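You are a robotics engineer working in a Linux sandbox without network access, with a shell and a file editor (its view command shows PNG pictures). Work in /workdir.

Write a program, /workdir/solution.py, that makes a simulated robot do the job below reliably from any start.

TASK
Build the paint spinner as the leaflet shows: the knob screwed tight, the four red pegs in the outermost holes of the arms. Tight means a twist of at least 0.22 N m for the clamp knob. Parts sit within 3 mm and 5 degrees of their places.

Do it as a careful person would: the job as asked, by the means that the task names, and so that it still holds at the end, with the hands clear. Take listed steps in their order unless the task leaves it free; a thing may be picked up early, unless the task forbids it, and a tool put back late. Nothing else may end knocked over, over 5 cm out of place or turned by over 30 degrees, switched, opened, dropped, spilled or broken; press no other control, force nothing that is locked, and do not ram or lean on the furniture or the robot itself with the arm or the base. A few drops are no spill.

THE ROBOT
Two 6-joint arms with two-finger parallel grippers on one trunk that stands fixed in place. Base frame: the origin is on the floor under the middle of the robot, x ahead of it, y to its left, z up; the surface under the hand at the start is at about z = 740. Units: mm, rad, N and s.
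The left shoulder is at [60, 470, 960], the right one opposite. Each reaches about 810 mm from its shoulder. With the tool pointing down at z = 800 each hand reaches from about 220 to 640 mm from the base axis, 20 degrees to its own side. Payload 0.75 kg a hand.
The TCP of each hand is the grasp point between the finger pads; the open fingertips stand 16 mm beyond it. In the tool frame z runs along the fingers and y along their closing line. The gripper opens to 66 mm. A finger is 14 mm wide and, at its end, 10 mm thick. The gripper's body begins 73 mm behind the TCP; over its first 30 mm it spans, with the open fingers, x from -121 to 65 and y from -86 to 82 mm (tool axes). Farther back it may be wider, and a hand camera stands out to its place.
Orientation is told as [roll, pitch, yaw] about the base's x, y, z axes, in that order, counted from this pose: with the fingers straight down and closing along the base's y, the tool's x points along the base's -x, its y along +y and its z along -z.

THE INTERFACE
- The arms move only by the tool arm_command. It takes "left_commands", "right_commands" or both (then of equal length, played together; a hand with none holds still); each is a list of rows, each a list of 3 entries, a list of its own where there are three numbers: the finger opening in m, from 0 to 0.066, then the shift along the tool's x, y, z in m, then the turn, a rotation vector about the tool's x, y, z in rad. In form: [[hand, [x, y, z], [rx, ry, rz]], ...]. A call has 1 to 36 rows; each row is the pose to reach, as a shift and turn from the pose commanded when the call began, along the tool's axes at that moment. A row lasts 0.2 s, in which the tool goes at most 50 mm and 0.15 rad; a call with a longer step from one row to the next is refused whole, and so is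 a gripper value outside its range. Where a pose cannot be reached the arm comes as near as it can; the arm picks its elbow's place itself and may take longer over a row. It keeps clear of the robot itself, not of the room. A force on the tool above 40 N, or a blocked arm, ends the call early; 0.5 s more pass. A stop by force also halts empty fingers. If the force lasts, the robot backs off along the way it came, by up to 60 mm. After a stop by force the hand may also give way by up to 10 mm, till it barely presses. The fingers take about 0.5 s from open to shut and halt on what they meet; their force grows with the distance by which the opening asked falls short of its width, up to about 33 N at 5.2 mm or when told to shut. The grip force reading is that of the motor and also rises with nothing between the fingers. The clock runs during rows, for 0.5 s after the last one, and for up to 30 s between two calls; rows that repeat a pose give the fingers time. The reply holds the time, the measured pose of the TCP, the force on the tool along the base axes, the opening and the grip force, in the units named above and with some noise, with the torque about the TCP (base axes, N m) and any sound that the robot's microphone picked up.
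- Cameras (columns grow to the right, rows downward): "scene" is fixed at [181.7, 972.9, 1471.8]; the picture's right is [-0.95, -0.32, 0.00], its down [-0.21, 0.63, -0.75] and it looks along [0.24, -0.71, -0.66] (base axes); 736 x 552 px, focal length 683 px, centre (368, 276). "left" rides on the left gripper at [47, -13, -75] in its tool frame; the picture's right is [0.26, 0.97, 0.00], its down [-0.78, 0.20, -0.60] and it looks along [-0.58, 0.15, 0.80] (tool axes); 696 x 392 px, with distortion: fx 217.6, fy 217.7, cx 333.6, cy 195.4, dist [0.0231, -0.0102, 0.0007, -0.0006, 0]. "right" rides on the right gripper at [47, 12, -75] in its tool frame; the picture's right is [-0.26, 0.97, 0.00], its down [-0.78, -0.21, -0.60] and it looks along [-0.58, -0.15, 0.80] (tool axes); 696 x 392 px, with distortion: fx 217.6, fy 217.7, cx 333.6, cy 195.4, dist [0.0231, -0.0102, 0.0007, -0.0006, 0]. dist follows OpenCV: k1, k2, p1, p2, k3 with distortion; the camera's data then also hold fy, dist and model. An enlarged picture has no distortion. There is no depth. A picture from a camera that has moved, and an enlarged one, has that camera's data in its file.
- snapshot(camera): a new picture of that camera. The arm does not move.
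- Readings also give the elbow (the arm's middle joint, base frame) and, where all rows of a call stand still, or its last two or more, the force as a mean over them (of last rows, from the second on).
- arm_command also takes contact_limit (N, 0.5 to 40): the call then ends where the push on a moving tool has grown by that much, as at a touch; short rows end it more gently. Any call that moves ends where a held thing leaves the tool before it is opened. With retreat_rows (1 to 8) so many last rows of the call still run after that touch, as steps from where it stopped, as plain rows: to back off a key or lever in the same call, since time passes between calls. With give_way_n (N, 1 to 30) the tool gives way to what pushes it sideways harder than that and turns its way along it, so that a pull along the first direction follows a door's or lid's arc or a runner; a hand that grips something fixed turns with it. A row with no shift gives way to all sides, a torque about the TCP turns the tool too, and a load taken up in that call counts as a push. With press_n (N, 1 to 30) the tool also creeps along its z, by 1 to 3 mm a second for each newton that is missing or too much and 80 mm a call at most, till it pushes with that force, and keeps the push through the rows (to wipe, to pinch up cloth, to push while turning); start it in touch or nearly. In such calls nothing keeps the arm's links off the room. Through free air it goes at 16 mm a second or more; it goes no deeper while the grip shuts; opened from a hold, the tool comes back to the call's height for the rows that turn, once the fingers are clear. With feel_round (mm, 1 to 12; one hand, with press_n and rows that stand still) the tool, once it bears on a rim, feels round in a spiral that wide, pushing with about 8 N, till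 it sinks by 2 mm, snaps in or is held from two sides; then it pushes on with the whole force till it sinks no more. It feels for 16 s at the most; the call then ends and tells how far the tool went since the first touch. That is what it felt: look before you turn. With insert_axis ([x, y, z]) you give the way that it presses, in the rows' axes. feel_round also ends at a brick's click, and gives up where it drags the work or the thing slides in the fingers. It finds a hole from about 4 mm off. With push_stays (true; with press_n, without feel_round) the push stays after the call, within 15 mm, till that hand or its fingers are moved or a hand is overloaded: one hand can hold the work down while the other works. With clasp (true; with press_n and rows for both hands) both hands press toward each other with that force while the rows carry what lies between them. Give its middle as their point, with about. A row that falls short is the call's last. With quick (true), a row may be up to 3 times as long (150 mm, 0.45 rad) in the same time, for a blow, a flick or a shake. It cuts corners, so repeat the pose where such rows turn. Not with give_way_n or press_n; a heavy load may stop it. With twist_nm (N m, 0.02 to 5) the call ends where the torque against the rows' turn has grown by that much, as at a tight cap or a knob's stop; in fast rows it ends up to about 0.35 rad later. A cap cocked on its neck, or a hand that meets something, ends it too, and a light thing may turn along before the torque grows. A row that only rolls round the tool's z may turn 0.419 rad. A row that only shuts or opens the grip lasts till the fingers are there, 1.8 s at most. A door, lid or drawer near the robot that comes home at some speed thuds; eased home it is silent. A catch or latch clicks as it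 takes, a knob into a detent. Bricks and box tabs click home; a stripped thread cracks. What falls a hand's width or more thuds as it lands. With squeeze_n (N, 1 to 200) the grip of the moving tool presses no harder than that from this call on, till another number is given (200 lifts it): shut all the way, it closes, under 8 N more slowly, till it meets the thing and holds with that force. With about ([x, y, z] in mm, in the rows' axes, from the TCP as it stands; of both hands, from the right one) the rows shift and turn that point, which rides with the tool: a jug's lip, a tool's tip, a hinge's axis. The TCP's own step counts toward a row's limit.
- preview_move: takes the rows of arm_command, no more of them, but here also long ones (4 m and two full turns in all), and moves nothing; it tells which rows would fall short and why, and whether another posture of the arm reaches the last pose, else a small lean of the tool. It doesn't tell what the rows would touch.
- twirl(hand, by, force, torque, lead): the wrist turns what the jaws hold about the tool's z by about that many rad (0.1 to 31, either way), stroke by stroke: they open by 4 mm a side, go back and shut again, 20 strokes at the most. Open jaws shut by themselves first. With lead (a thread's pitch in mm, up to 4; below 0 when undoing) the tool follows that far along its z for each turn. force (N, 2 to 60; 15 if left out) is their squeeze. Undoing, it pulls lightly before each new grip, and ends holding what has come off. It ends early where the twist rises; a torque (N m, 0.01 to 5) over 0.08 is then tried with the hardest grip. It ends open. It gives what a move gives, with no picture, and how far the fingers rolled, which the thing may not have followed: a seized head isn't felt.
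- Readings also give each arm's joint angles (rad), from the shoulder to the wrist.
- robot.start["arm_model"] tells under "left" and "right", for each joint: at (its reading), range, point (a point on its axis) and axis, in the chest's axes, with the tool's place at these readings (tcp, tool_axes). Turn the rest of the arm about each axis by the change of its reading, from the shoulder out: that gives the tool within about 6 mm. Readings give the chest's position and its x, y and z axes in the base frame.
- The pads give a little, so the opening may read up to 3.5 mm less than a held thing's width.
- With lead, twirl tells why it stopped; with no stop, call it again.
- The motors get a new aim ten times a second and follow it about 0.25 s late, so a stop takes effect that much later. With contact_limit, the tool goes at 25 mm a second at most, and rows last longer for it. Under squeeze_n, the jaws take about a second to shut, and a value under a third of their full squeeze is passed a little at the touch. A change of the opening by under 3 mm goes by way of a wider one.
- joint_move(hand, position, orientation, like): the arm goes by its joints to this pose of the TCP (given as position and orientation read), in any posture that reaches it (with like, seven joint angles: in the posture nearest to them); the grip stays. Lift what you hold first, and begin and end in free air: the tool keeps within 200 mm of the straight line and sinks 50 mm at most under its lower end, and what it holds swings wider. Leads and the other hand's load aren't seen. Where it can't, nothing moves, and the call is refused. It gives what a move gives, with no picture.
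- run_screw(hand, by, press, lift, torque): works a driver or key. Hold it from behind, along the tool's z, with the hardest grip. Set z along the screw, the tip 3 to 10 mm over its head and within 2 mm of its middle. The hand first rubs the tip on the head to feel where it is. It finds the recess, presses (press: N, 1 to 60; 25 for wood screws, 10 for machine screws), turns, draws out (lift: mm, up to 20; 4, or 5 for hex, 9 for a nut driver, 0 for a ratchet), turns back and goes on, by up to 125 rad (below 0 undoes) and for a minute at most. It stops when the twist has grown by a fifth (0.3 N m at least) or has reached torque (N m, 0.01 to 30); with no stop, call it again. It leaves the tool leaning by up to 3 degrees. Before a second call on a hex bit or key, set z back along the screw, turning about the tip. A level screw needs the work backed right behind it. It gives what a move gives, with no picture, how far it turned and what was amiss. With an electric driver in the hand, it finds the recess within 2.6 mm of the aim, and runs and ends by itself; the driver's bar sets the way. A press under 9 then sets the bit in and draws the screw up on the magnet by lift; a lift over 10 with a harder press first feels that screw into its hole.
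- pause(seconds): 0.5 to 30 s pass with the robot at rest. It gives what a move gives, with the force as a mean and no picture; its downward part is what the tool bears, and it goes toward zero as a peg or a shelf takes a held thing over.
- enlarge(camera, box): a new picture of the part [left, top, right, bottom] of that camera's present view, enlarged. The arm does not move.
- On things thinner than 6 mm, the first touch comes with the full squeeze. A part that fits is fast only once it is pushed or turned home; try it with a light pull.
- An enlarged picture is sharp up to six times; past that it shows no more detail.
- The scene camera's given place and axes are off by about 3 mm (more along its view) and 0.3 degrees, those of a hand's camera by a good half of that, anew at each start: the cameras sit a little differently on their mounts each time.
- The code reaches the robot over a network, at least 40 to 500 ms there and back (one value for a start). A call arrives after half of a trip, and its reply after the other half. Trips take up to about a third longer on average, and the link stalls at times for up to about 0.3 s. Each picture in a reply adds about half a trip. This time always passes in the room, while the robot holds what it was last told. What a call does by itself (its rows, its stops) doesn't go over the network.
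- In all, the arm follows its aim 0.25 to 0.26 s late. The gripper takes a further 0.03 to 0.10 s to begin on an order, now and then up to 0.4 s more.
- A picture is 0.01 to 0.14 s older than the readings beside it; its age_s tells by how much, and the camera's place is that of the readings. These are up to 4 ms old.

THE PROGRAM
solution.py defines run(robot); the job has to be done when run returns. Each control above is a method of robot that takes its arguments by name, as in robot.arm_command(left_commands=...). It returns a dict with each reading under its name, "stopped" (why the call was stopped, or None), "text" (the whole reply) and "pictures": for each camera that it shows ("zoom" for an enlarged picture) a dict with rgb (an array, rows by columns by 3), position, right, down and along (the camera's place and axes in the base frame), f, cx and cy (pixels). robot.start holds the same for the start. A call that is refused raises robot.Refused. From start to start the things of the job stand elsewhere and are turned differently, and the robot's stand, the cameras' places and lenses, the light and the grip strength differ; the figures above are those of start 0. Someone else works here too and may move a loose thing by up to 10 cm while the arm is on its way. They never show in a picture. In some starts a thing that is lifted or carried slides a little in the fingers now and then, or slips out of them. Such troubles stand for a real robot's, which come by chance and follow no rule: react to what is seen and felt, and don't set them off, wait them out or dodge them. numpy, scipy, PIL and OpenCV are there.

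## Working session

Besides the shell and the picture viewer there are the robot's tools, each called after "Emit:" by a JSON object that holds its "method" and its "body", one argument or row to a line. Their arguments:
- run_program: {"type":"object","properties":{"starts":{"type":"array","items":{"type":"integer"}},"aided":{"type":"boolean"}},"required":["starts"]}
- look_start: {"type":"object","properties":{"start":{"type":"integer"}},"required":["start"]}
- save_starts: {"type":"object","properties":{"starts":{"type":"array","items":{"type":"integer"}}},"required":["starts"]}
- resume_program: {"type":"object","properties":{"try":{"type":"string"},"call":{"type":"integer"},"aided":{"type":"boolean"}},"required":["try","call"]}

Start 0 reads:
time_s: 0.0
left_position: [382.6, 168.4, 964.7]
left_orientation: [0.009, 0.011, -0.002]
left_contact_force: [0.2, 0.3, 0.1]
left_moment: [-0.08, -0.02, 0.01]
left_opening: 66.0
left_grasp_force: 0.1
left_joint angles: [0.752, 0.319, 0.0, 1.459, 0.0, 1.377, 0.749]
left_elbow: [169.5, 366.5, 1227.4]
right_position: [398.6, -125.1, 964.1]
right_orientation: [-0.011, 0.009, 0.002]
right_contact_force: [0.0, -0.9, -0.1]
right_moment: [-0.03, -0.02, -0.01]
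right_opening: 66.0
right_grasp_force: 0.0
right_joint angles: [0.796, 0.468, 0.0, 1.227, 0.0, 1.461, 0.792]
right_elbow: [193.3, -337.9, 1202.7]
chest position: [0.1, -0.1, 960.0]
chest axes: [[1.0, 0.0, 0.0], [0.0, 1.0, 0.0], [0.0, 0.0, 1.0]]
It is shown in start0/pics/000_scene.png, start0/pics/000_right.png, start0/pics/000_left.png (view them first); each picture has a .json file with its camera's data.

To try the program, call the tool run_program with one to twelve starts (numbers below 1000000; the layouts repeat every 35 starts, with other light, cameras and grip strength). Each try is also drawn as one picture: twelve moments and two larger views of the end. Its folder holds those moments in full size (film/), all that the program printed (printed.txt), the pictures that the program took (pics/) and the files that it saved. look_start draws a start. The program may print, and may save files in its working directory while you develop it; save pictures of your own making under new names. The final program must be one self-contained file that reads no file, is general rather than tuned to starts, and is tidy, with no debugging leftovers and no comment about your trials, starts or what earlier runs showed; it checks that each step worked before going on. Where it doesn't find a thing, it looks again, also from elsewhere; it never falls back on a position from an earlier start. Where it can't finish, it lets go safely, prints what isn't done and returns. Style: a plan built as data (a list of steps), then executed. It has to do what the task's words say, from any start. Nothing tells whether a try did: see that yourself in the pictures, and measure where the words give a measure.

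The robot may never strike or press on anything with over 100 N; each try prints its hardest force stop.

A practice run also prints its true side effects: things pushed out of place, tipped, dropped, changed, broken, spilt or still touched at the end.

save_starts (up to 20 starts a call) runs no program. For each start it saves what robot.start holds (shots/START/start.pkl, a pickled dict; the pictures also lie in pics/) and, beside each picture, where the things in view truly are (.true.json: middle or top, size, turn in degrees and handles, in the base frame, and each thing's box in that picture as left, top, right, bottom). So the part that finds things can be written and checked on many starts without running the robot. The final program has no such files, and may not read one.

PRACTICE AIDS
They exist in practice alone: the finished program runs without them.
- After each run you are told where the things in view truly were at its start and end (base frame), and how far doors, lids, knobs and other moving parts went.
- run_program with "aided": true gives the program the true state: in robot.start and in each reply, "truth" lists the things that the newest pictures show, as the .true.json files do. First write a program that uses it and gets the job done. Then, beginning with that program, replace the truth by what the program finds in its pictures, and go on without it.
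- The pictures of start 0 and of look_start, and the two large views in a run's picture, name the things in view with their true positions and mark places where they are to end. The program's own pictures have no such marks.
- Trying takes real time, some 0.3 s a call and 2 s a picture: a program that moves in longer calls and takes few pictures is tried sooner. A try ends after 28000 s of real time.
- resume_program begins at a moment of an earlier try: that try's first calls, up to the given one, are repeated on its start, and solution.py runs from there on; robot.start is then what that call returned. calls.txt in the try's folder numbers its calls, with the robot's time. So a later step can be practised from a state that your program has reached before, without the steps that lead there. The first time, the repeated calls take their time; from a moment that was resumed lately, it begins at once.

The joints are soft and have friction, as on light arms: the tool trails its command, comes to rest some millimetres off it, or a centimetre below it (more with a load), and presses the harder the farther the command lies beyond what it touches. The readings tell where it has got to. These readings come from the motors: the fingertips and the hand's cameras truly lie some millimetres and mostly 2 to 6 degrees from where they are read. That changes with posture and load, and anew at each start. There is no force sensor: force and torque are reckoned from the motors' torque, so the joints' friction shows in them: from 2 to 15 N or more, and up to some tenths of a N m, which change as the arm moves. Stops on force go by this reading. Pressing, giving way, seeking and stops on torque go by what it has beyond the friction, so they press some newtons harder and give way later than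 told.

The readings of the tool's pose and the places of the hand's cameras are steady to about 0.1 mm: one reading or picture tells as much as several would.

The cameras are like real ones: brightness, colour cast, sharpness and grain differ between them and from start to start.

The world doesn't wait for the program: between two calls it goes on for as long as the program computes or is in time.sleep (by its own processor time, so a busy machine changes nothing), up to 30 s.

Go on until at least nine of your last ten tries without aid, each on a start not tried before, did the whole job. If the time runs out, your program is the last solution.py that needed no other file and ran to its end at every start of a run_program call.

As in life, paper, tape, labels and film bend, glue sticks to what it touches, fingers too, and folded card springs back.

```bash
cd /workdir; ls -laR . | head -50; cat start0/pics/*.json; nproc; python3 -V
```

```text
.:
total 16
drwxr-xr-x  4 agent agent 4096 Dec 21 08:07 .
drwxr-xr-x 22 root  root  4096 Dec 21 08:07 ..
drwxr-xr-x  2 agent agent 4096 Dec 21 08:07 pics
drwxr-xr-x  3 agent agent 4096 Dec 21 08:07 start0

./pics:
total 8
drwxr-xr-x 2 agent agent 4096 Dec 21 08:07 .
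drwxr-xr-x 4 agent agent 4096 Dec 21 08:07 ..

./start0:
total 12
drwxr-xr-x 3 agent agent 4096 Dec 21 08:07 .
drwxr-xr-x 4 agent agent 4096 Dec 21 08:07 ..
drwxr-xr-x 2 agent agent 4096 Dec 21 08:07 pics

./start0/pics:
total 1280
drwxr-xr-x 2 agent agent   4096 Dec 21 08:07 .
drwxr-xr-x 3 agent agent   4096 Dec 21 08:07 ..
-rw-r--r-- 1 agent agent    274 Jan  1  1970 000_left.json
-rw-r--r-- 1 agent agent 347542 Jan  1  1970 000_left.png
-rw-r--r-- 1 agent agent    277 Jan  1  1970 000_right.json
-rw-r--r-- 1 agent agent 340756 Jan  1  1970 000_right.png
-rw-r--r-- 1 agent agent    193 Jan  1  1970 000_scene.json
-rw-r--r-- 1 agent agent 594844 Jan  1  1970 000_scene.png
{"position": [336.1, 156.0, 1040.4], "right": [-0.253, 0.9674, 0.0139], "down": [0.7826, 0.1963, 0.5908], "along": [0.5687, 0.1603, -0.8068], "f": 217.6, "cx": 333.6, "cy": 195.4, "fy": 217.7, "dist": [0.0231, -0.0102, 0.0007, -0.0006, 0], "model": "radial", "age_s": 0.099}{"position": [351.4, -111.8, 1039.6], "right": [0.2549, 0.9669, -0.0107], "down": [0.7815, -0.1994, 0.5912], "along": [0.5695, -0.159, -0.8064], "f": 217.6, "cx": 333.6, "cy": 195.4, "fy": 217.7, "dist": [0.0231, -0.0102, 0.0007, -0.0006, 0], "model": "radial", "age_s": 0.097}{"position": [181.7, 972.9, 1471.8], "right": [-0.9478, -0.319, 0.0], "down": [-0.211, 0.6269, -0.75], "along": [0.2392, -0.7108, -0.6615], "f": 683.3, "cx": 368.0, "cy": 276.0, "age_s": 0.096}2
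Python 3.13.15
```

View /workdir/start0/pics/000_scene.png

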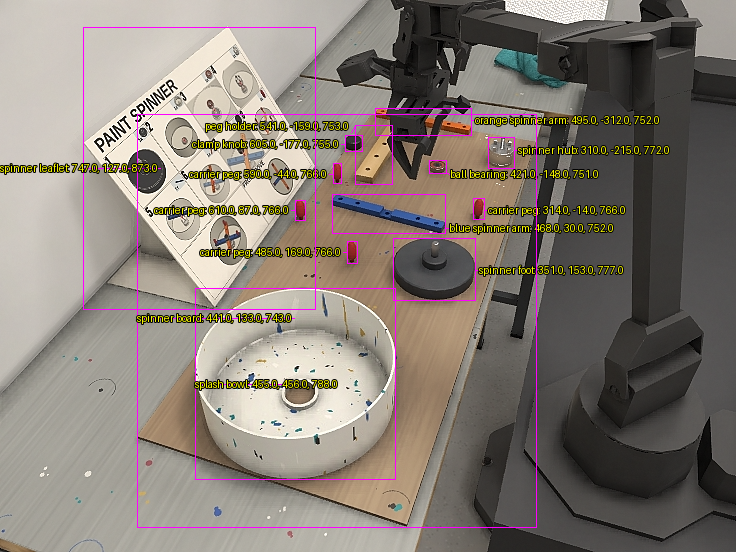

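View /workdir/start0/pics/000_right.png

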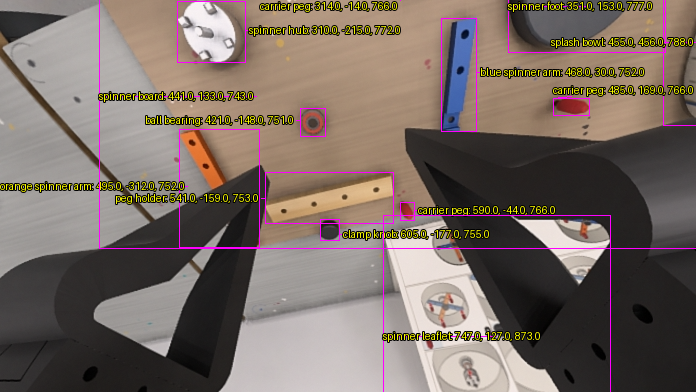

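View /workdir/start0/pics/000_left.png

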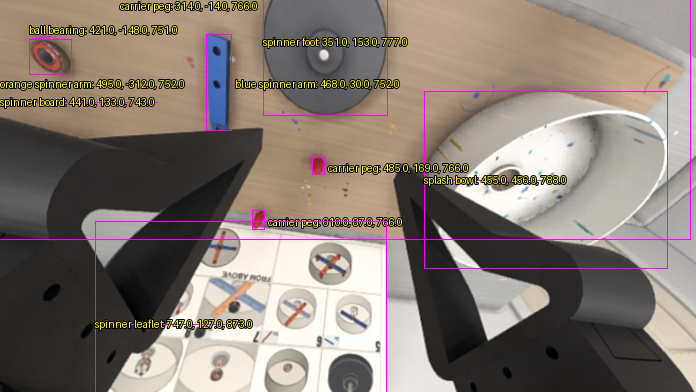

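```bash
cd /workdir; cat > solution.py <<'E'
import pickle
def run(robot):
    print(robot.start.keys())
    print(robot.start["text"])
    print(robot.start["arm_model"])
    print(robot.start.get("truth"))
    for box in ([80,20,320,310],[80,100,200,220],[150,30,280,160],[140,170,270,300],[200,90,320,210],[320,100,530,260],[380,220,490,310],[470,120,540,180],[410,145,465,185],[330,120,400,190]):
        r=robot.enlarge(camera="scene",box=box)
        print(r["text"])
E
```

```text
(no output)
```

Emit:
{"method": "run_program", "body": {
  "starts": [0],
  "aided": true
}}

```text
start 0: the program ran to its end; ended at 2 s after 10 calls; force stops 0; side effects: none; picture: runs/001_start0/film.png
truly, at the start (base frame, mm): spinner foot middle [351.0, 153.0, 777.0], turned 6.0 degrees; splash bowl middle [455.0, 456.0, 788.0], turned 16.0 degrees; ball bearing middle [421.0, -148.0, 751.0], turned -161.0 degrees; spinner hub middle [310.0, -215.0, 772.0], turned 97.0 degrees; blue spinner arm middle [468.0, 30.0, 752.0], turned 175.0 degrees; orange spinner arm middle [495.0, -312.0, 752.0], turned -3.0 degrees; carrier peg middle [485.0, 169.0, 766.0], turned 154.0 degrees; carrier peg middle [590.0, -44.0, 766.0], turned -94.0 degrees; carrier peg middle [314.0, -14.0, 766.0], turned 11.0 degrees; carrier peg middle [610.0, 87.0, 766.0], turned -25.0 degrees; clamp knob middle [605.0, -177.0, 755.0], turned 69.0 degrees; spinner board middle [441.0, 133.0, 743.0], turned -91.0 degrees; peg holder middle [541.0, -159.0, 753.0], turned -91.0 degrees; spinner leaflet middle [747.0, 127.0, 873.0], turned -89.0 degrees
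truly, at the end (base frame, mm): spinner foot middle [351.0, 153.0, 777.0], turned 6.0 degrees; splash bowl middle [455.0, 456.0, 788.0], turned 16.0 degrees; ball bearing middle [421.0, -148.0, 751.0], turned -161.0 degrees; spinner hub middle [310.0, -215.0, 772.0], turned 97.0 degrees; blue spinner arm middle [468.0, 30.0, 752.0], turned 175.0 degrees; orange spinner arm middle [495.0, -312.0, 752.0], turned -3.0 degrees; carrier peg middle [485.0, 169.0, 766.0], turned 154.0 degrees; carrier peg middle [590.0, -44.0, 766.0], turned -94.0 degrees; carrier peg middle [314.0, -14.0, 766.0], turned 11.0 degrees; carrier peg middle [610.0, 87.0, 766.0], turned -25.0 degrees; clamp knob middle [605.0, -177.0, 755.0], turned 69.0 degrees; spinner board middle [441.0, 133.0, 743.0], turned -91.0 degrees; peg holder middle [541.0, -159.0, 753.0], turned -91.0 degrees; spinner leaflet middle [747.0, 127.0, 873.0], turned -89.0 degrees
103], [-0.0086, -0.0103, -0.9999]]}}
[{'name': 'spinner foot', 'centre': [351.0, 153.0, 777.0], 'size': [130.0, 130.0, 62.0], 'yaw': 6.0, 'tilt': 0, 'foot_top_z': [746.0, 808.0]}, {'name': 'splash bowl', 'centre': [455.0, 456.0, 788.0], 'size': [250.0, 250.0, 84.0], 'yaw': 16.0, 'tilt': 0, 'foot_top_z': [746.0, 830.0]}, {'name': 'ball bearing', 'centre': [421.0, -148.0, 751.0], 'size': [32.0, 32.0, 10.0], 'yaw': -161.0, 'tilt': 0, 'foot_top_z': [746.0, 756.0]}, {'name': 'spinner hub', 'centre': [310.0, -215.0, 772.0], 'size': [48.0, 48.0, 53.0], 'yaw': 97.0, 'tilt': 0, 'foot_top_z': [746.0, 799.0]}, {'name': 'blue spinner arm', 'centre': [468.0, 30.0, 752.0], 'size': [210.0, 20.0, 12.0], 'yaw': 175.0, 'tilt': 0, 'foot_top_z': [746.0, 758.0]}, {'name': 'orange spinner arm', 'centre': [495.0, -312.0, 752.0], 'size': [210.0, 20.0, 12.0], 'yaw': -3.0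, 'tilt': 0, 'foot_top_z': [746.0, 758.0]}, {'name': 'carrier peg', 'centre': [485.0, 169.0, 766.0], 'size': [16.0, 16.0, 40.0], 'yaw': 154.0, 'tilt': 0, 'foot_top_z': [746.0, 786.0]}, {'name': 'carrier peg', 'centre': [590.0, -44.0, 766.0], 'size': [16.0, 16.0, 40.0], 'yaw': -94.0, 'tilt': 0, 'foot_top_z': [746.0, 786.0]}, {'name': 'carrier peg', 'centre': [314.0, -14.0, 766.0], 'size': [16.0, 16.0, 40.0], 'yaw': 11.0, 'tilt': 0, 'foot_top_z': [746.0, 786.0]}, {'name': 'carrier peg', 'centre': [610.0, 87.0, 766.0], 'size': [16.0, 16.0, 40.0], 'yaw': -25.0, 'tilt': 0, 'foot_top_z': [746.0, 786.0]}, {'name': 'clamp knob', 'centre': [605.0, -177.0, 755.0], 'size': [34.0, 34.0, 18.0], 'yaw': 69.0, 'tilt': 0, 'foot_top_z': [746.0, 764.0]}, {'name': 'spinner board', 'centre': [441.0, 133.0, 743.0], 'size': [900.0, 360.0, 6.0], 'yaw': -91.0, 'tilt': 0, 'foot_top_z': [740.0, 746.0]}, {'name': 'peg holder', 'centre': [541.0, -159.0, 753.0], 'size': [200.0, 36.0, 14.0], 'yaw': -91.0, 'tilt': 0, 'foot_top_z': [746.0, 760.0]}, {'name': 'spinner leaflet', 'centre': [747.0, 127.0, 873.0], 'size': [420.0, 193.0, 265.0], 'yaw': -89.0, 'tilt': 0, 'foot_top_z': [740.0, 1005.0]}]
1.90 times; it has an f, cx and cy of its own
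4.60 times; it has an f, cx and cy of its own
4.25 times; it has an f, cx and cy of its own
4.25 times; it has an f, cx and cy of its own
4.60 times; it has an f, cx and cy of its own
3.45 times; it has an f, cx and cy of its own
6.13 times; it has an f, cx and cy of its own
9.20 times; it has an f, cx and cy of its own
13.38 times; it has an f, cx and cy of its own
7.89 times; it has an f, cx and cy of its own
```

Emit:
{"method": "save_starts", "body": {
  "starts": [0,1,2,3,4,5,6,7,8,9,10,11,12,13,14,15,16,17,18,19]
}}

```text
shots/0: start.pkl, pics/000_scene.true.json, pics/000_right.true.json, pics/000_left.true.json
shots/1: start.pkl, pics/000_scene.true.json, pics/000_right.true.json, pics/000_left.true.json
shots/2: start.pkl, pics/000_scene.true.json, pics/000_right.true.json, pics/000_left.true.json
shots/3: start.pkl, pics/000_scene.true.json, pics/000_right.true.json, pics/000_left.true.json
shots/4: start.pkl, pics/000_scene.true.json, pics/000_right.true.json, pics/000_left.true.json
shots/5: start.pkl, pics/000_scene.true.json, pics/000_right.true.json, pics/000_left.true.json
shots/6: start.pkl, pics/000_scene.true.json, pics/000_right.true.json, pics/000_left.true.json
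shots/7: start.pkl, pics/000_scene.true.json, pics/000_right.true.json, pics/000_left.true.json
shots/8: start.pkl, pics/000_scene.true.json, pics/000_right.true.json, pics/000_left.true.json
shots/9: start.pkl, pics/000_scene.true.json, pics/000_right.true.json, pics/000_left.true.json
shots/10: start.pkl, pics/000_scene.true.json, pics/000_right.true.json, pics/000_left.true.json
shots/11: start.pkl, pics/000_scene.true.json, pics/000_right.true.json, pics/000_left.true.json
shots/12: start.pkl, pics/000_scene.true.json, pics/000_right.true.json, pics/000_left.true.json
shots/13: start.pkl, pics/000_scene.true.json, pics/000_right.true.json, pics/000_left.true.json
shots/14: start.pkl, pics/000_scene.true.json, pics/000_right.true.json, pics/000_left.true.json
shots/15: start.pkl, pics/000_scene.true.json, pics/000_right.true.json, pics/000_left.true.json
shots/16: start.pkl, pics/000_scene.true.json, pics/000_right.true.json, pics/000_left.true.json
shots/17: start.pkl, pics/000_scene.true.json, pics/000_right.true.json, pics/000_left.true.json
shots/18: start.pkl, pics/000_scene.true.json, pics/000_right.true.json, pics/000_left.true.json
shots/19: start.pkl, pics/000_scene.true.json, pics/000_right.true.json, pics/000_left.true.json
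```

```bash
cd /workdir; ls -R runs/001_start0 shots/0; cat runs/001_start0/printed.txt | head -c 6000; cat shots/0/pics/000_scene.true.json | head -c 1500
```

```text
runs/001_start0:
calls.txt
film
film.png
pics
printed.txt
solution.py

runs/001_start0/film:
00_0s.png
01_0s.png
02_0s.png
03_0s.png
04_0s.png
05_0s.png
06_2s.png
07_2s.png
08_2s.png
09_2s.png
10_2s.png
11_2s.png

runs/001_start0/pics:
000_left.json
000_left.png
000_right.json
000_right.png
000_scene.json
000_scene.png
001_zoom.json
001_zoom.png
002_zoom.json
002_zoom.png
003_zoom.json
003_zoom.png
004_zoom.json
004_zoom.png
005_zoom.json
005_zoom.png
006_zoom.json
006_zoom.png
007_zoom.json
007_zoom.png
008_zoom.json
008_zoom.png
009_zoom.json
009_zoom.png
010_zoom.json
010_zoom.png

shots/0:
pics
start.pkl

shots/0/pics:
000_left.json
000_left.png
000_left.true.json
000_right.json
000_right.png
000_right.true.json
000_scene.json
000_scene.png
000_scene.true.json
dict_keys(['stopped', 'text', 'time_s', 'left_position', 'left_orientation', 'left_contact_force', 'left_moment', 'left_opening', 'left_grasp_force', 'left_joint angles', 'left_elbow', 'right_position', 'right_orientation', 'right_contact_force', 'right_moment', 'right_opening', 'right_grasp_force', 'right_joint angles', 'right_elbow', 'chest position', 'chest axes', 'truth', 'pictures', 'arm_model'])
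time_s: 0.0
left_position: [382.6, 168.4, 964.7]
left_orientation: [0.009, 0.011, -0.002]
left_contact_force: [0.2, 0.3, 0.1]
left_moment: [-0.08, -0.02, 0.01]
left_opening: 66.0
left_grasp_force: 0.1
left_joint angles: [0.752, 0.319, 0.0, 1.459, 0.0, 1.377, 0.749]
left_elbow: [169.5, 366.5, 1227.4]
right_position: [398.6, -125.1, 964.1]
right_orientation: [-0.011, 0.009, 0.002]
right_contact_force: [0.0, -0.9, -0.1]
right_moment: [-0.03, -0.02, -0.01]
right_opening: 66.0
right_grasp_force: 0.0
right_joint angles: [0.796, 0.468, 0.0, 1.227, 0.0, 1.461, 0.792]
right_elbow: [193.3, -337.9, 1202.7]
chest position: [0.1, -0.1, 960.0]
chest axes: [[1.0, 0.0, 0.0], [0.0, 1.0, 0.0], [0.0, 0.0, 1.0]]
{'left': {'at': [0.75171, 0.31905, 0.0, 1.4591, 0.00035, 1.37776, 0.74875], 'range': [[-3.05433, 3.05433], [-1.81514, 1.22173], [0.0, 0.0], [0.03491, 3.10669], [-3.05433, 3.05433], [-1.8326, 2.19911], [-3.05433, 3.05433]], 'point': [[60.0, 470.0, -48.0], [60.0, 470.0, 0.0], [60.0, 470.0, 0.0], [170.1, 367.1, 266.2], [313.0, 233.5, 225.0], [384.5, 166.7, 204.4], [383.4, 167.6, 99.7]], 'axis': [[0.0, 0.0, -1.0], [0.6828, 0.7306, 0.0], [0.0, 0.0, 0.0], [0.6828, 0.7306, 0.0], [-0.7149, 0.6682, 0.2058], [0.6828, 0.7306, -0.0004], [0.0107, -0.0094, 0.9999]], 'slides': [False, False, False, False, False, False, False], 'tcp': [382.5, 168.5, 4.7], 'tool_axes': [[-0.9999, 0.002, 0.0099], [0.0021, 1.0, 0.0094], [-0.0099, 0.0094, -0.9999]]}, 'right': {'at': [0.795, 0.4681, 0.0, 1.22609, -0.00052, 1.46119, 0.79273], 'range': [[-3.05433, 3.05433], [-1.81514, 1.22173], [0.0, 0.0], [0.03491, 3.10669], [-3.05433, 3.05433], [-1.8326, 2.19911], [-3.05433, 3.05433]], 'point': [[60.0, -470.0, -48.1], [60.0, -470.0, 0.0], [60.0, -470.0, 0.0], [192.0, -335.4, 240.8], [331.0, -193.7, 216.2], [400.5, -122.9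, 203.9], [399.5, -124.0, 99.2]], 'axis': [[0.0, 0.0, 1.0], [-0.7139, 0.7003, 0.0], [0.0, 0.0, 0.0], [-0.7139, 0.7003, 0.0], [0.6949, 0.7084, -0.1232], [-0.7139, 0.7002, -0.0005], [-0.0094, -0.0103, -0.9999]], 'slides': [False, False, False, False, False, False, False], 'tcp': [398.7, -125.0, 4.2], 'tool_axes': [[-1.0, -0.0015, 0.0086], [-0.0016, 0.9999, -0.0103], [-0.0086, -0.0103, -0.9999]]}}
[{'name': 'spinner foot', 'centre': [351.0, 153.0, 777.0], 'size': [130.0, 130.0, 62.0], 'yaw': 6.0, 'tilt': 0, 'foot_top_z': [746.0, 808.0]}, {'name': 'splash bowl', 'centre': [455.0, 456.0, 788.0], 'size': [250.0, 250.0, 84.0], 'yaw': 16.0, 'tilt': 0, 'foot_top_z': [746.0, 830.0]}, {'name': 'ball bearing', 'centre': [421.0, -148.0, 751.0], 'size': [32.0, 32.0, 10.0], 'yaw': -161.0, 'tilt': 0, 'foot_top_z': [746.0, 756.0]}, {'name': 'spinner hub', 'centre': [310.0, -215.0, 772.0], 'size': [48.0, 48.0, 53.0], 'yaw': 97.0, 'tilt': 0, 'foot_top_z': [746.0, 799.0]}, {'name': 'blue spinner arm', 'centre': [468.0, 30.0, 752.0], 'size': [210.0, 20.0, 12.0], 'yaw': 175.0, 'tilt': 0, 'foot_top_z': [746.0, 758.0]}, {'name': 'orange spinner arm', 'centre': [495.0, -312.0, 752.0], 'size': [210.0, 20.0, 12.0], 'yaw': -3.0, 'tilt': 0, 'foot_top_z': [746.0, 758.0]}, {'name': 'carrier peg', 'centre': [485.0, 169.0, 766.0], 'size': [16.0, 16.0, 40.0], 'yaw': 154.0, 'tilt': 0, 'foot_top_z': [746.0, 786.0]}, {'name': 'carrier peg', 'centre': [590.0, -44.0, 766.0], 'size': [16.0, 16.0, 40.0], 'yaw': -94.0, 'tilt': 0, 'foot_top_z': [746.0, 786.0]}, {'name': 'carrier peg', 'centre': [314.0, -14.0, 766.0], 'size': [16.0, 16.0, 40.0], 'yaw': 11.0, 'tilt': 0, 'foot_top_z': [746.0, 786.0]}, {'name': 'carrier peg', 'centre': [610.0, 87.0, 766.0], 'size': [16.0, 16.0, 40.0], 'yaw': -25.0, 'tilt': 0, 'foot_top_z':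 [746.0, 786.0]}, {'name': 'clamp knob', 'centre': [605.0, -177.0, 755.0], 'size': [34.0, 34.0, 18.0], 'yaw': 69.0, 'tilt': 0, 'foot_top_z': [746.0, 764.0]}, {'name': 'spinner board', 'centre': [441.0, 133.0, 743.0], 'size': [900.0, 360.0, 6.0], 'yaw': -91.0, 'tilt': 0, 'foot_top_z': [740.0, 746.0]}, {'name': 'peg holder', 'centre': [541.0, -159.0, 753.0], 'size': [200.0, 36.0, 14.0], 'yaw': -91.0, 'tilt': 0, 'foot_top_z': [746.0, 760.0]}, {'name': 'spinner leaflet', 'centre': [747.0, 127.0, 873.0], 'size': [420.0, 193.0, 265.0], 'yaw': -89.0, 'tilt': 0, 'foot_top_z': [740.0, 1005.0]}]
1.90 times; it has an f, cx and cy of its own
4.60 times; it has an f, cx and cy of its own
4.25 times; it has an f, cx and cy of its own
4.25 times; it has an f, cx and cy of its own
4.60 times; it has an f, cx and cy of its own
3.45 times; it has an f, cx and cy of its own
6.13 times; it has an f, cx and cy of its own
9.20 times; it has an f, cx and cy of its own
13.38 times; it has an f, cx and cy of its own
7.89 times; it has an f, cx and cy of its own
{"time_s": 0.0, "things": [{"name": "spinner foot", "centre": [351.0, 153.0, 777.0], "size": [130.0, 130.0, 62.0], "yaw": 6.0, "tilt": 0, "foot_top_z": [746.0, 808.0], "box": [393, 238, 475, 300]}, {"name": "splash bowl", "centre": [455.0, 456.0, 788.0], "size": [250.0, 250.0, 84.0], "yaw": 16.0, "tilt": 0, "foot_top_z": [746.0, 830.0], "box": [195, 288, 395, 479]}, {"name": "ball bearing", "centre": [421.0, -148.0, 751.0], "size": [32.0, 32.0, 10.0], "yaw": -161.0, "tilt": 0, "foot_top_z": [746.0, 756.0], "box": [429, 160, 446, 173]}, {"name": "spinner hub", "centre": [310.0, -215.0, 772.0], "size": [48.0, 48.0, 53.0], "yaw": 97.0, "tilt": 0, "foot_top_z": [746.0, 799.0], "box": [488, 137, 514, 168]}, {"name": "blue spinner arm", "centre":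 [468.0, 30.0, 752.0], "size": [210.0, 20.0, 12.0], "yaw": 175.0, "tilt": 0, "foot_top_z": [746.0, 758.0], "box": [332, 194, 445, 233]}, {"name": "orange spinner arm", "centre": [495.0, -312.0, 752.0], "size": [210.0, 20.0, 12.0], "yaw": -3.0, "tilt": 0, "foot_top_z": [746.0, 758.0], "box": [375, 108, 471, 135]}, {"name": "carrier peg", "centre": [485.0, 169.0, 766.0], "size": [16.0, 16.0, 40.0], "yaw": 154.0, "tilt": 0, "foot_top_z": [746.0, 786.0], "box": [347, 241, 357, 263]}, {"name": "carrier peg", "centre": [590.0, -44.0, 766.0], "size": [16.0, 16.0, 40.0], "yaw": -94.0, "tilt": 0, "foot_top_z": [746.0, 786.0], "box": [333, 163, 341, 183]}, {"name": "carrier peg", "centre": [314.0, -14.0, 766.0], "size": [16.0, 16.0, 40.0], "yaw": 11.
```

View /workdir/runs/001_start0/pics/001_zoom.png

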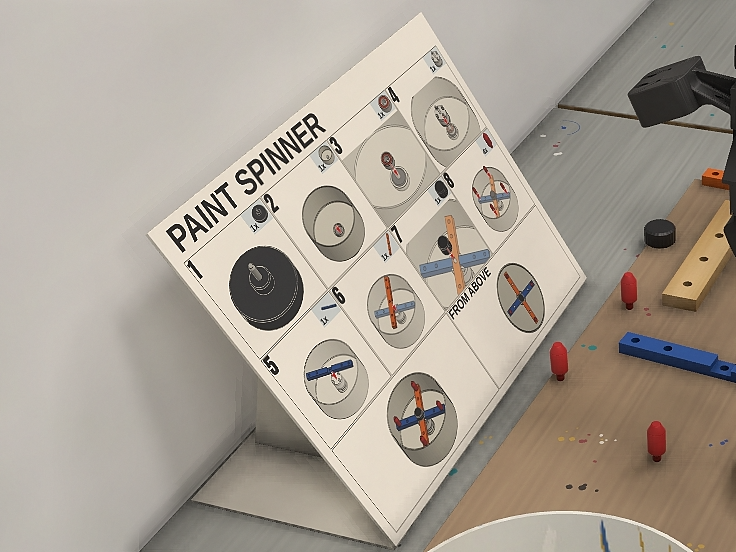

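View /workdir/runs/001_start0/pics/002_zoom.png

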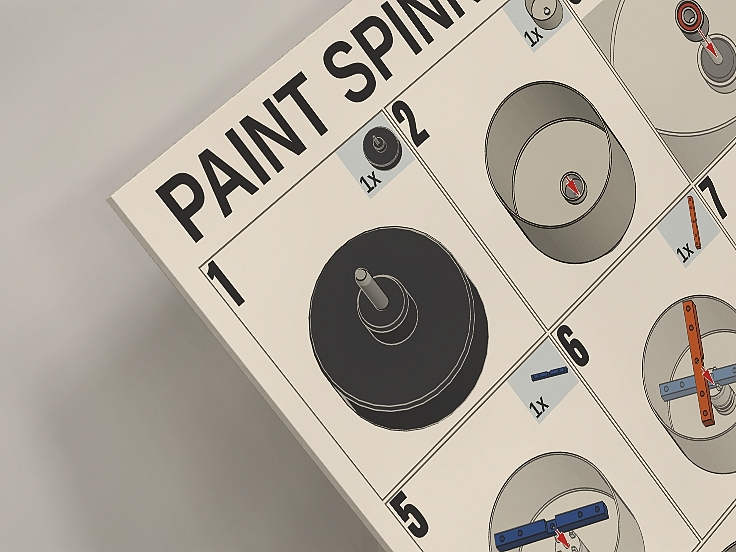

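View /workdir/runs/001_start0/pics/003_zoom.png

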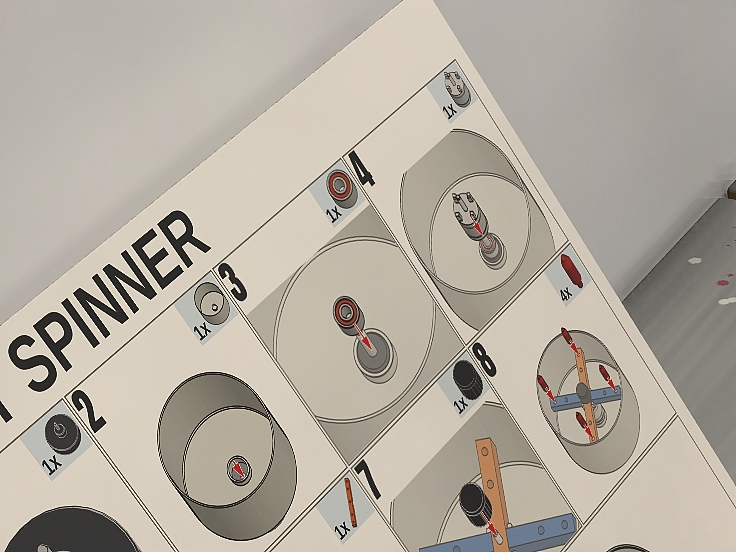

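View /workdir/runs/001_start0/pics/004_zoom.png

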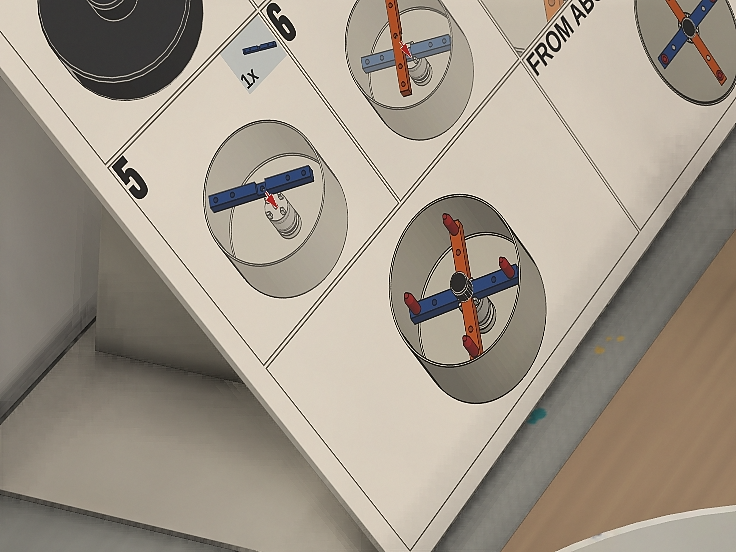

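View /workdir/runs/001_start0/pics/005_zoom.png

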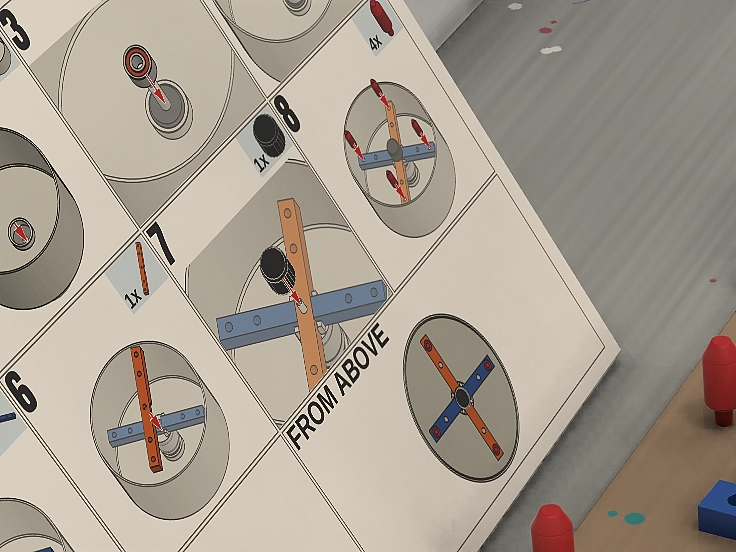

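View /workdir/runs/001_start0/pics/006_zoom.png

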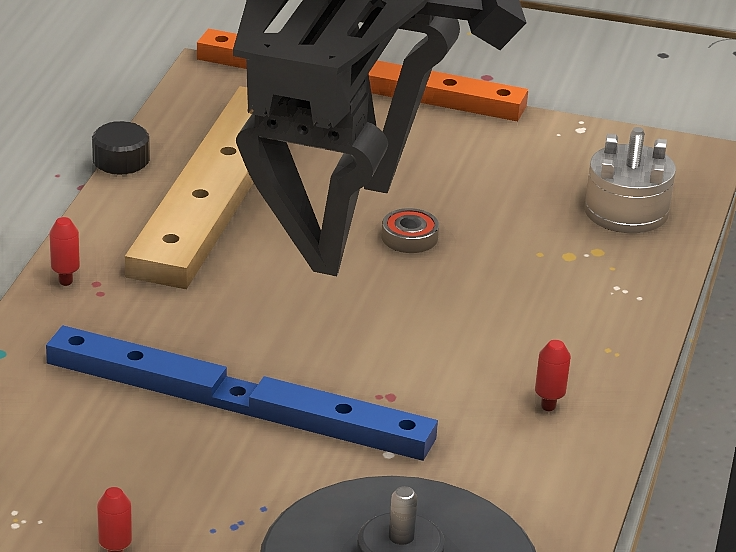

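```bash
cd /workdir; mkdir -p tmp; python3 -c "
from PIL import Image
ims=[Image.open(f'runs/001_start0/pics/{i:03d}_zoom.png') for i in (7,8,9,10)]
W=Image.new('RGB',(736*2,552*2))
for i,m in enumerate(ims): W.paste(m,((i%2)*736,(i//2)*552))
W.save('tmp/a.png')
for k in range(3):
  W=Image.new('RGB',(736*3,552*2))
  for i in range(6):
    W.paste(Image.open(f'shots/{k*6+i+1}/pics/000_scene.png'),((i%3)*736,(i//3)*552))
  W.save(f'tmp/s{k}.png')
"
```

```text
(no output)
```

View /workdir/tmp/a.png

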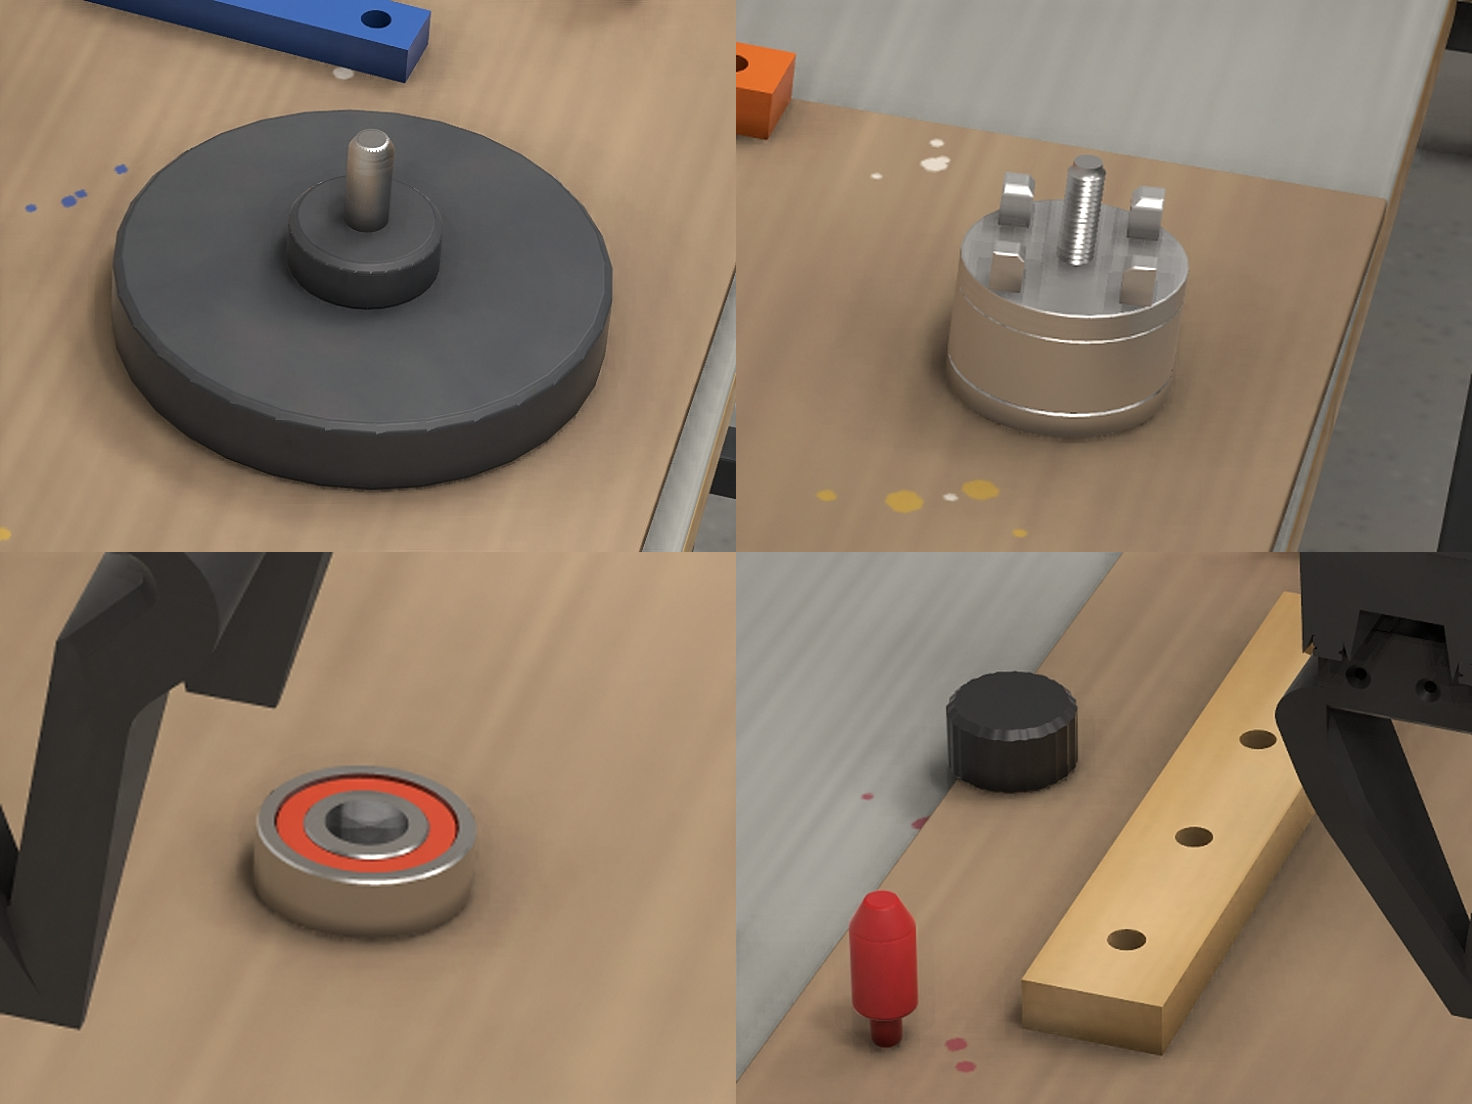

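View /workdir/tmp/s0.png

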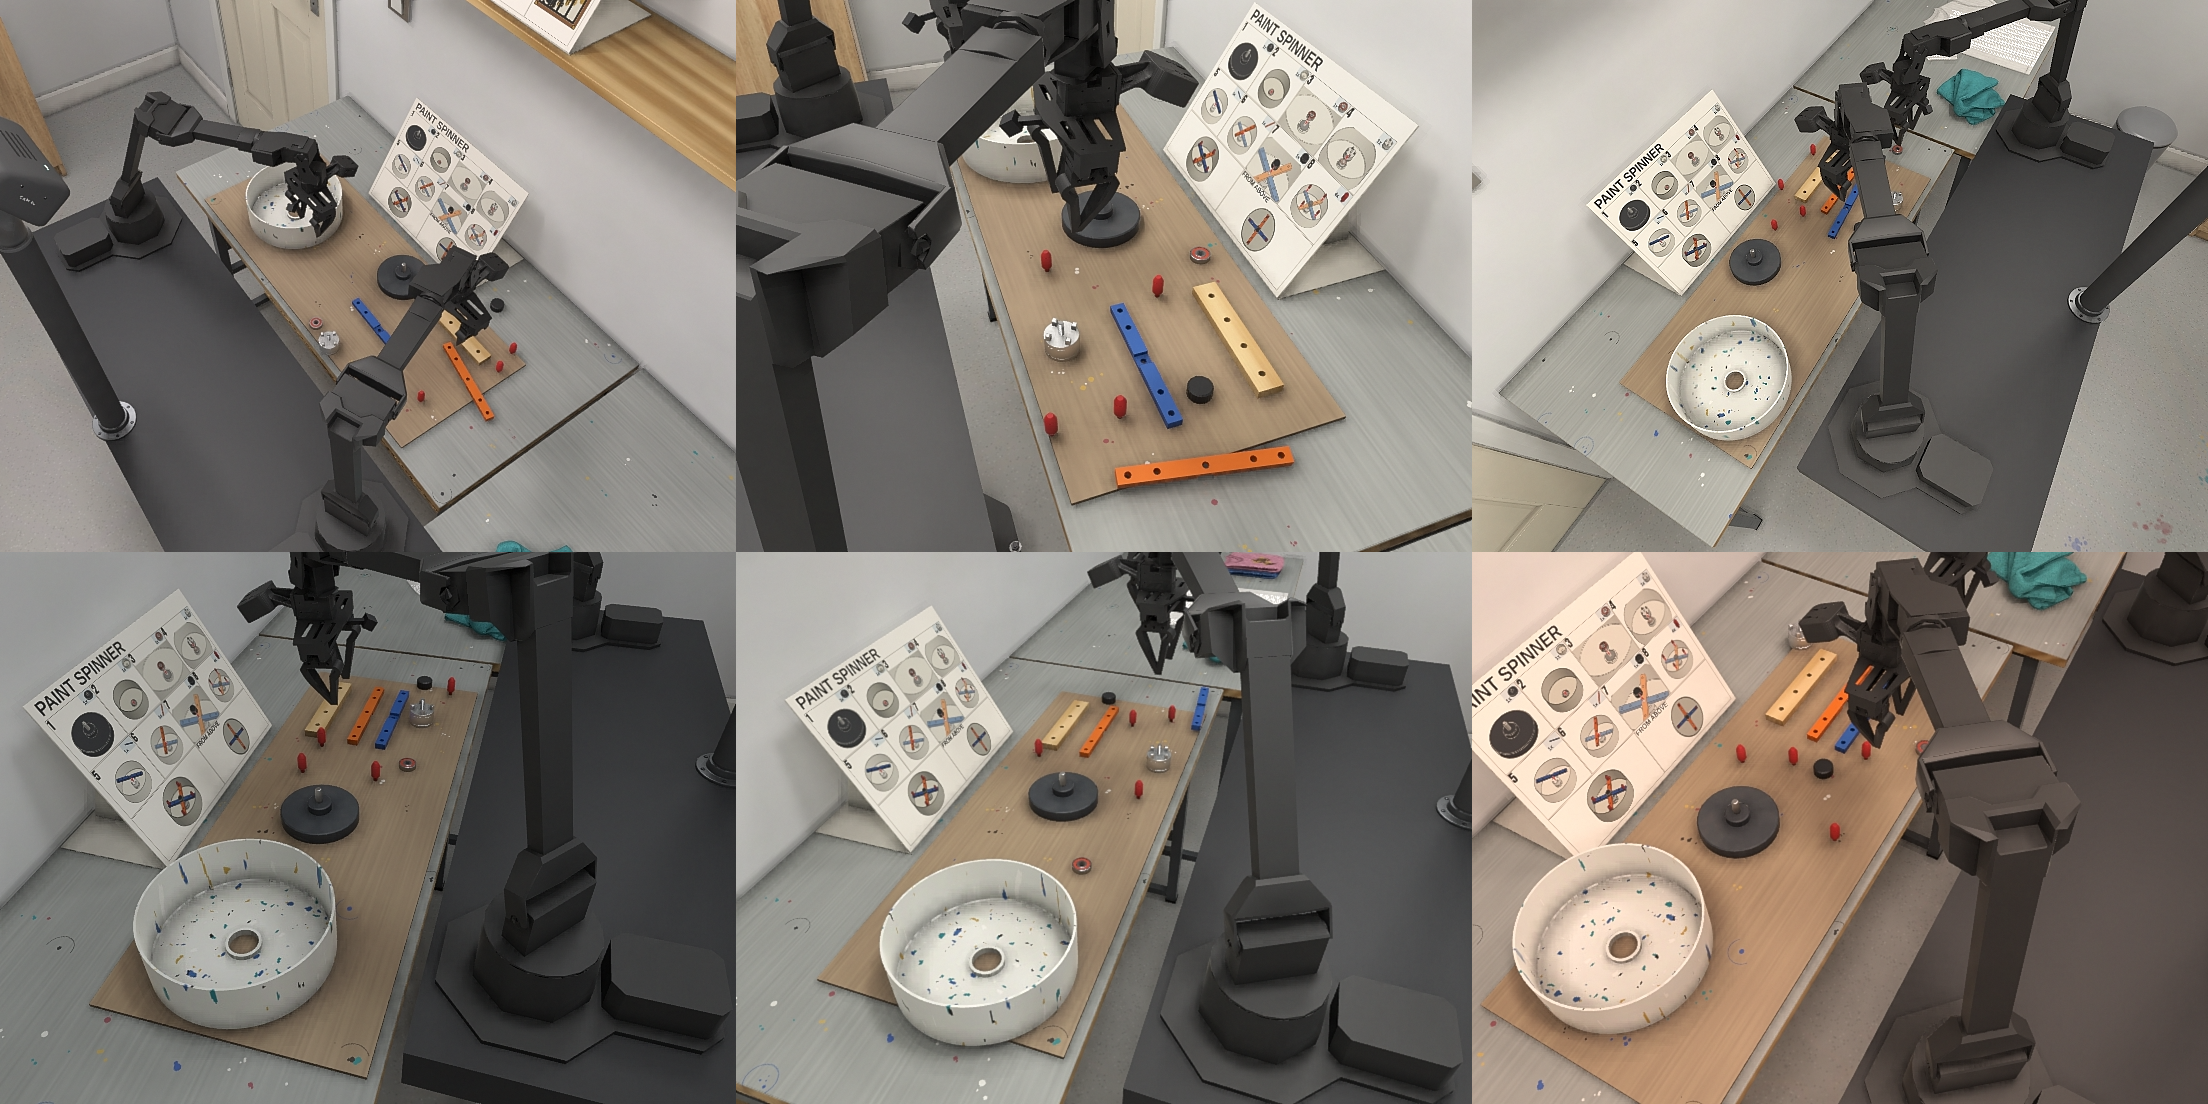

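Emit:
{"method": "save_starts", "body": {
  "starts": [20,21,22,23]
}}

```text
shots/20: start.pkl, pics/000_scene.true.json, pics/000_right.true.json, pics/000_left.true.json
shots/21: start.pkl, pics/000_scene.true.json, pics/000_right.true.json, pics/000_left.true.json
shots/22: start.pkl, pics/000_scene.true.json, pics/000_right.true.json, pics/000_left.true.json
shots/23: start.pkl, pics/000_scene.true.json, pics/000_right.true.json, pics/000_left.true.json
```

```bash
cd /workdir; cat > tmp/lay.py <<'E'
import json,pickle,numpy as np,cv2
np.set_printoptions(precision=1,suppress=True,linewidth=200)
tiles=[]
for s in range(24):
    T={}
    for c in ('scene','left','right'):
        for t in json.load(open(f'shots/{s}/pics/000_{c}.true.json'))['things']:
            T[(t['name'],tuple(t['centre']))]=t
    st=pickle.load(open(f'shots/{s}/start.pkl','rb'))
    p=st['pictures']['scene']
    print(s,len(T),np.array(p['position']),round(p['f']),p['rgb'].shape,st['left_position'],st['right_position'],st['chest position'],[ (t['foot_top_z'][0]) for t in T.values() if t['name']=='spinner foot'], st['pictures']['left']['f'],st['pictures']['left']['cx'],st['pictures']['left'].get('dist'))
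    im=np.full((330,550,3),255,np.uint8)
    f=lambda x,y:(int(300-y*0.45),int(400-x*0.45))
    col={'spinner foot':(60,60,60),'splash bowl':(150,150,150),'ball bearing':(0,0,255),'spinner hub':(200,100,200),'blue spinner arm':(255,0,0),'orange spinner arm':(0,140,255),'carrier peg':(0,0,200),'clamp knob':(0,0,0),'spinner board':(100,160,200),'peg holder':(0,200,200),'spinner leaflet':(0,150,0)}
    for t in T.values():
        x,y,z=t['centre'];a=np.radians(t['yaw']);sx,sy,_=t['size']
        c=col.get(t['name'],(0,255,0))
        if t['name'] not in col: print(t)
        if sx==sy: cv2.circle(im,f(x,y),int(sx/2*.45),c,-1 if sx<100 else 1)
        else:
            P=[f(x+np.cos(a)*i*sx/2-np.sin(a)*j*sy/2,y+np.sin(a)*i*sx/2+np.cos(a)*j*sy/2) for i,j in((1,1),(1,-1),(-1,-1),(-1,1))]
            cv2.polylines(im,[np.array(P)],True,c,1)
        if t['name']=='spinner foot': cv2.circle(im,f(x,y),int(125*.45),(200,220,200),1)
    cv2.putText(im,str(s),(5,20),0,0.7,(0,0,0))
    tiles.append(im)
cv2.imwrite('tmp/lay.png',np.vstack([np.hstack(tiles[i*4:i*4+4]) for i in range(6)]))
print(st['pictures']['left'].keys())
E
python3 tmp/lay.py
```

```text
0 14 [ 181.7  972.9 1471.8] 683 (552, 736, 3) [382.6, 168.4, 964.7] [398.6, -125.1, 964.1] [0.1, -0.1, 960.0] [746.0] 217.6 333.6 [ 0. -0.  0. -0.  0.]
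1 14 [-208.1 -896.7 2246.5] 758 (552, 736, 3) [343.1, 88.4, 1018.8] [386.1, -328.2, 1068.5] [-0.2, -0.1, 960.0] [746.0] 217.6 333.6 [ 0. -0.  0. -0.  0.]
2 13 [ 180.4 -666.6 1455.1] 669 (552, 736, 3) [274.5, 94.6, 1061.8] [323.2, -145.3, 1046.7] [0.0, 0.1, 960.0] [746.0] 217.6 333.6 [ 0. -0.  0. -0.  0.]
3 13 [  52.   665.6 1733.1] 450 (552, 736, 3) [332.8, 122.5, 1052.3] [330.6, -127.5, 993.7] [0.1, 0.0, 960.0] [746.0] 217.6 333.6 [ 0. -0.  0. -0.  0.]
4 14 [ 123.2  927.5 1431.4] 629 (552, 736, 3) [381.3, 171.1, 996.3] [310.4, -170.5, 1064.9] [-0.0, 0.0, 960.1] [746.0] 217.6 333.6 [ 0. -0.  0. -0.  0.]
5 13 [  96.2  896.6 1424.7] 600 (552, 736, 3) [288.2, 30.5, 1042.6] [384.4, -228.3, 1026.6] [-0.0, 0.0, 960.0] [746.0] 217.6 333.6 [ 0. -0.  0. -0.  0.]
6 13 [  67.6  743.9 1679.9] 717 (552, 736, 3) [319.9, 152.7, 1022.1] [339.5, -98.9, 1009.0] [0.1, -0.2, 959.9] [746.0] 217.6 333.6 [ 0. -0.  0. -0.  0.]
7 14 [  42.8 1001.1 1544.5] 607 (552, 736, 3) [356.1, 219.7, 1046.9] [347.3, -67.9, 998.5] [0.2, -0.0, 960.0] [746.0] 217.6 333.6 [ 0. -0.  0. -0.  0.]
8 13 [   4.7  915.8 1374.9] 684 (552, 736, 3) [323.7, 143.6, 994.8] [374.8, -183.6, 1009.8] [0.0, 0.1, 959.9] [746.0] 217.6 333.6 [ 0. -0.  0. -0.  0.]
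9 13 [ 199.9  866.9 1674.8] 514 (552, 736, 3) [322.5, 147.2, 1021.9] [280.8, -72.6, 1055.6] [-0.0, -0.0, 960.0] [746.0] 217.6 333.6 [ 0. -0.  0. -0.  0.]
10 13 [ 102.5 1095.8 1165. ] 718 (552, 736, 3) [313.8, 165.0, 1068.1] [328.4, -132.4, 988.4] [0.0, 0.1, 960.0] [746.0] 217.6 333.6 [ 0. -0.  0. -0.  0.]
11 13 [ 241.3  766.8 1398.7] 618 (552, 736, 3) [348.9, 62.0, 1019.3] [339.2, -244.2, 1084.5] [-0.1, -0.0, 959.9] [746.0] 217.6 333.6 [ 0. -0.  0. -0.  0.]
12 13 [ -79.3 -231.6 1560. ] 596 (552, 736, 3) [377.0, 400.5, 1044.7] [352.0, -33.9, 963.4] [-0.2, -0.2, 960.0] [746.0] 217.6 333.6 [ 0. -0.  0. -0.  0.]
13 14 [-197.6 -591.7 1424.7] 706 (552, 736, 3) [337.6, 105.2, 1021.6] [453.6, -304.4, 996.3] [0.2, -0.0, 959.9] [746.0] 217.6 333.6 [ 0. -0.  0. -0.  0.]
14 13 [ 228.7 -611.  1620.4] 665 (552, 736, 3) [348.6, 58.3, 963.2] [389.4, -211.3, 1001.9] [0.1, -0.1, 960.0] [746.0] 217.6 333.6 [ 0. -0.  0. -0.  0.]
15 15 [-686.  1256.7 1809.2] 758 (552, 736, 3) [405.3, 102.7, 963.8] [445.0, -330.8, 1002.0] [0.1, -0.1, 960.0] [746.0] 217.6 333.6 [ 0. -0.  0. -0.  0.]Traceback (most recent call last):
  File "/workdir/tmp/lay.py", line 16, in <module>
    x,y,z=t['centre'];a=np.radians(t['yaw']);sx,sy,_=t['size']
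                                   ~^^^^^^^
KeyError: 'yaw'
```

View /workdir/tmp/lay.png

```text
The path /workdir/tmp/lay.png does not exist. Please provide a valid path.
```

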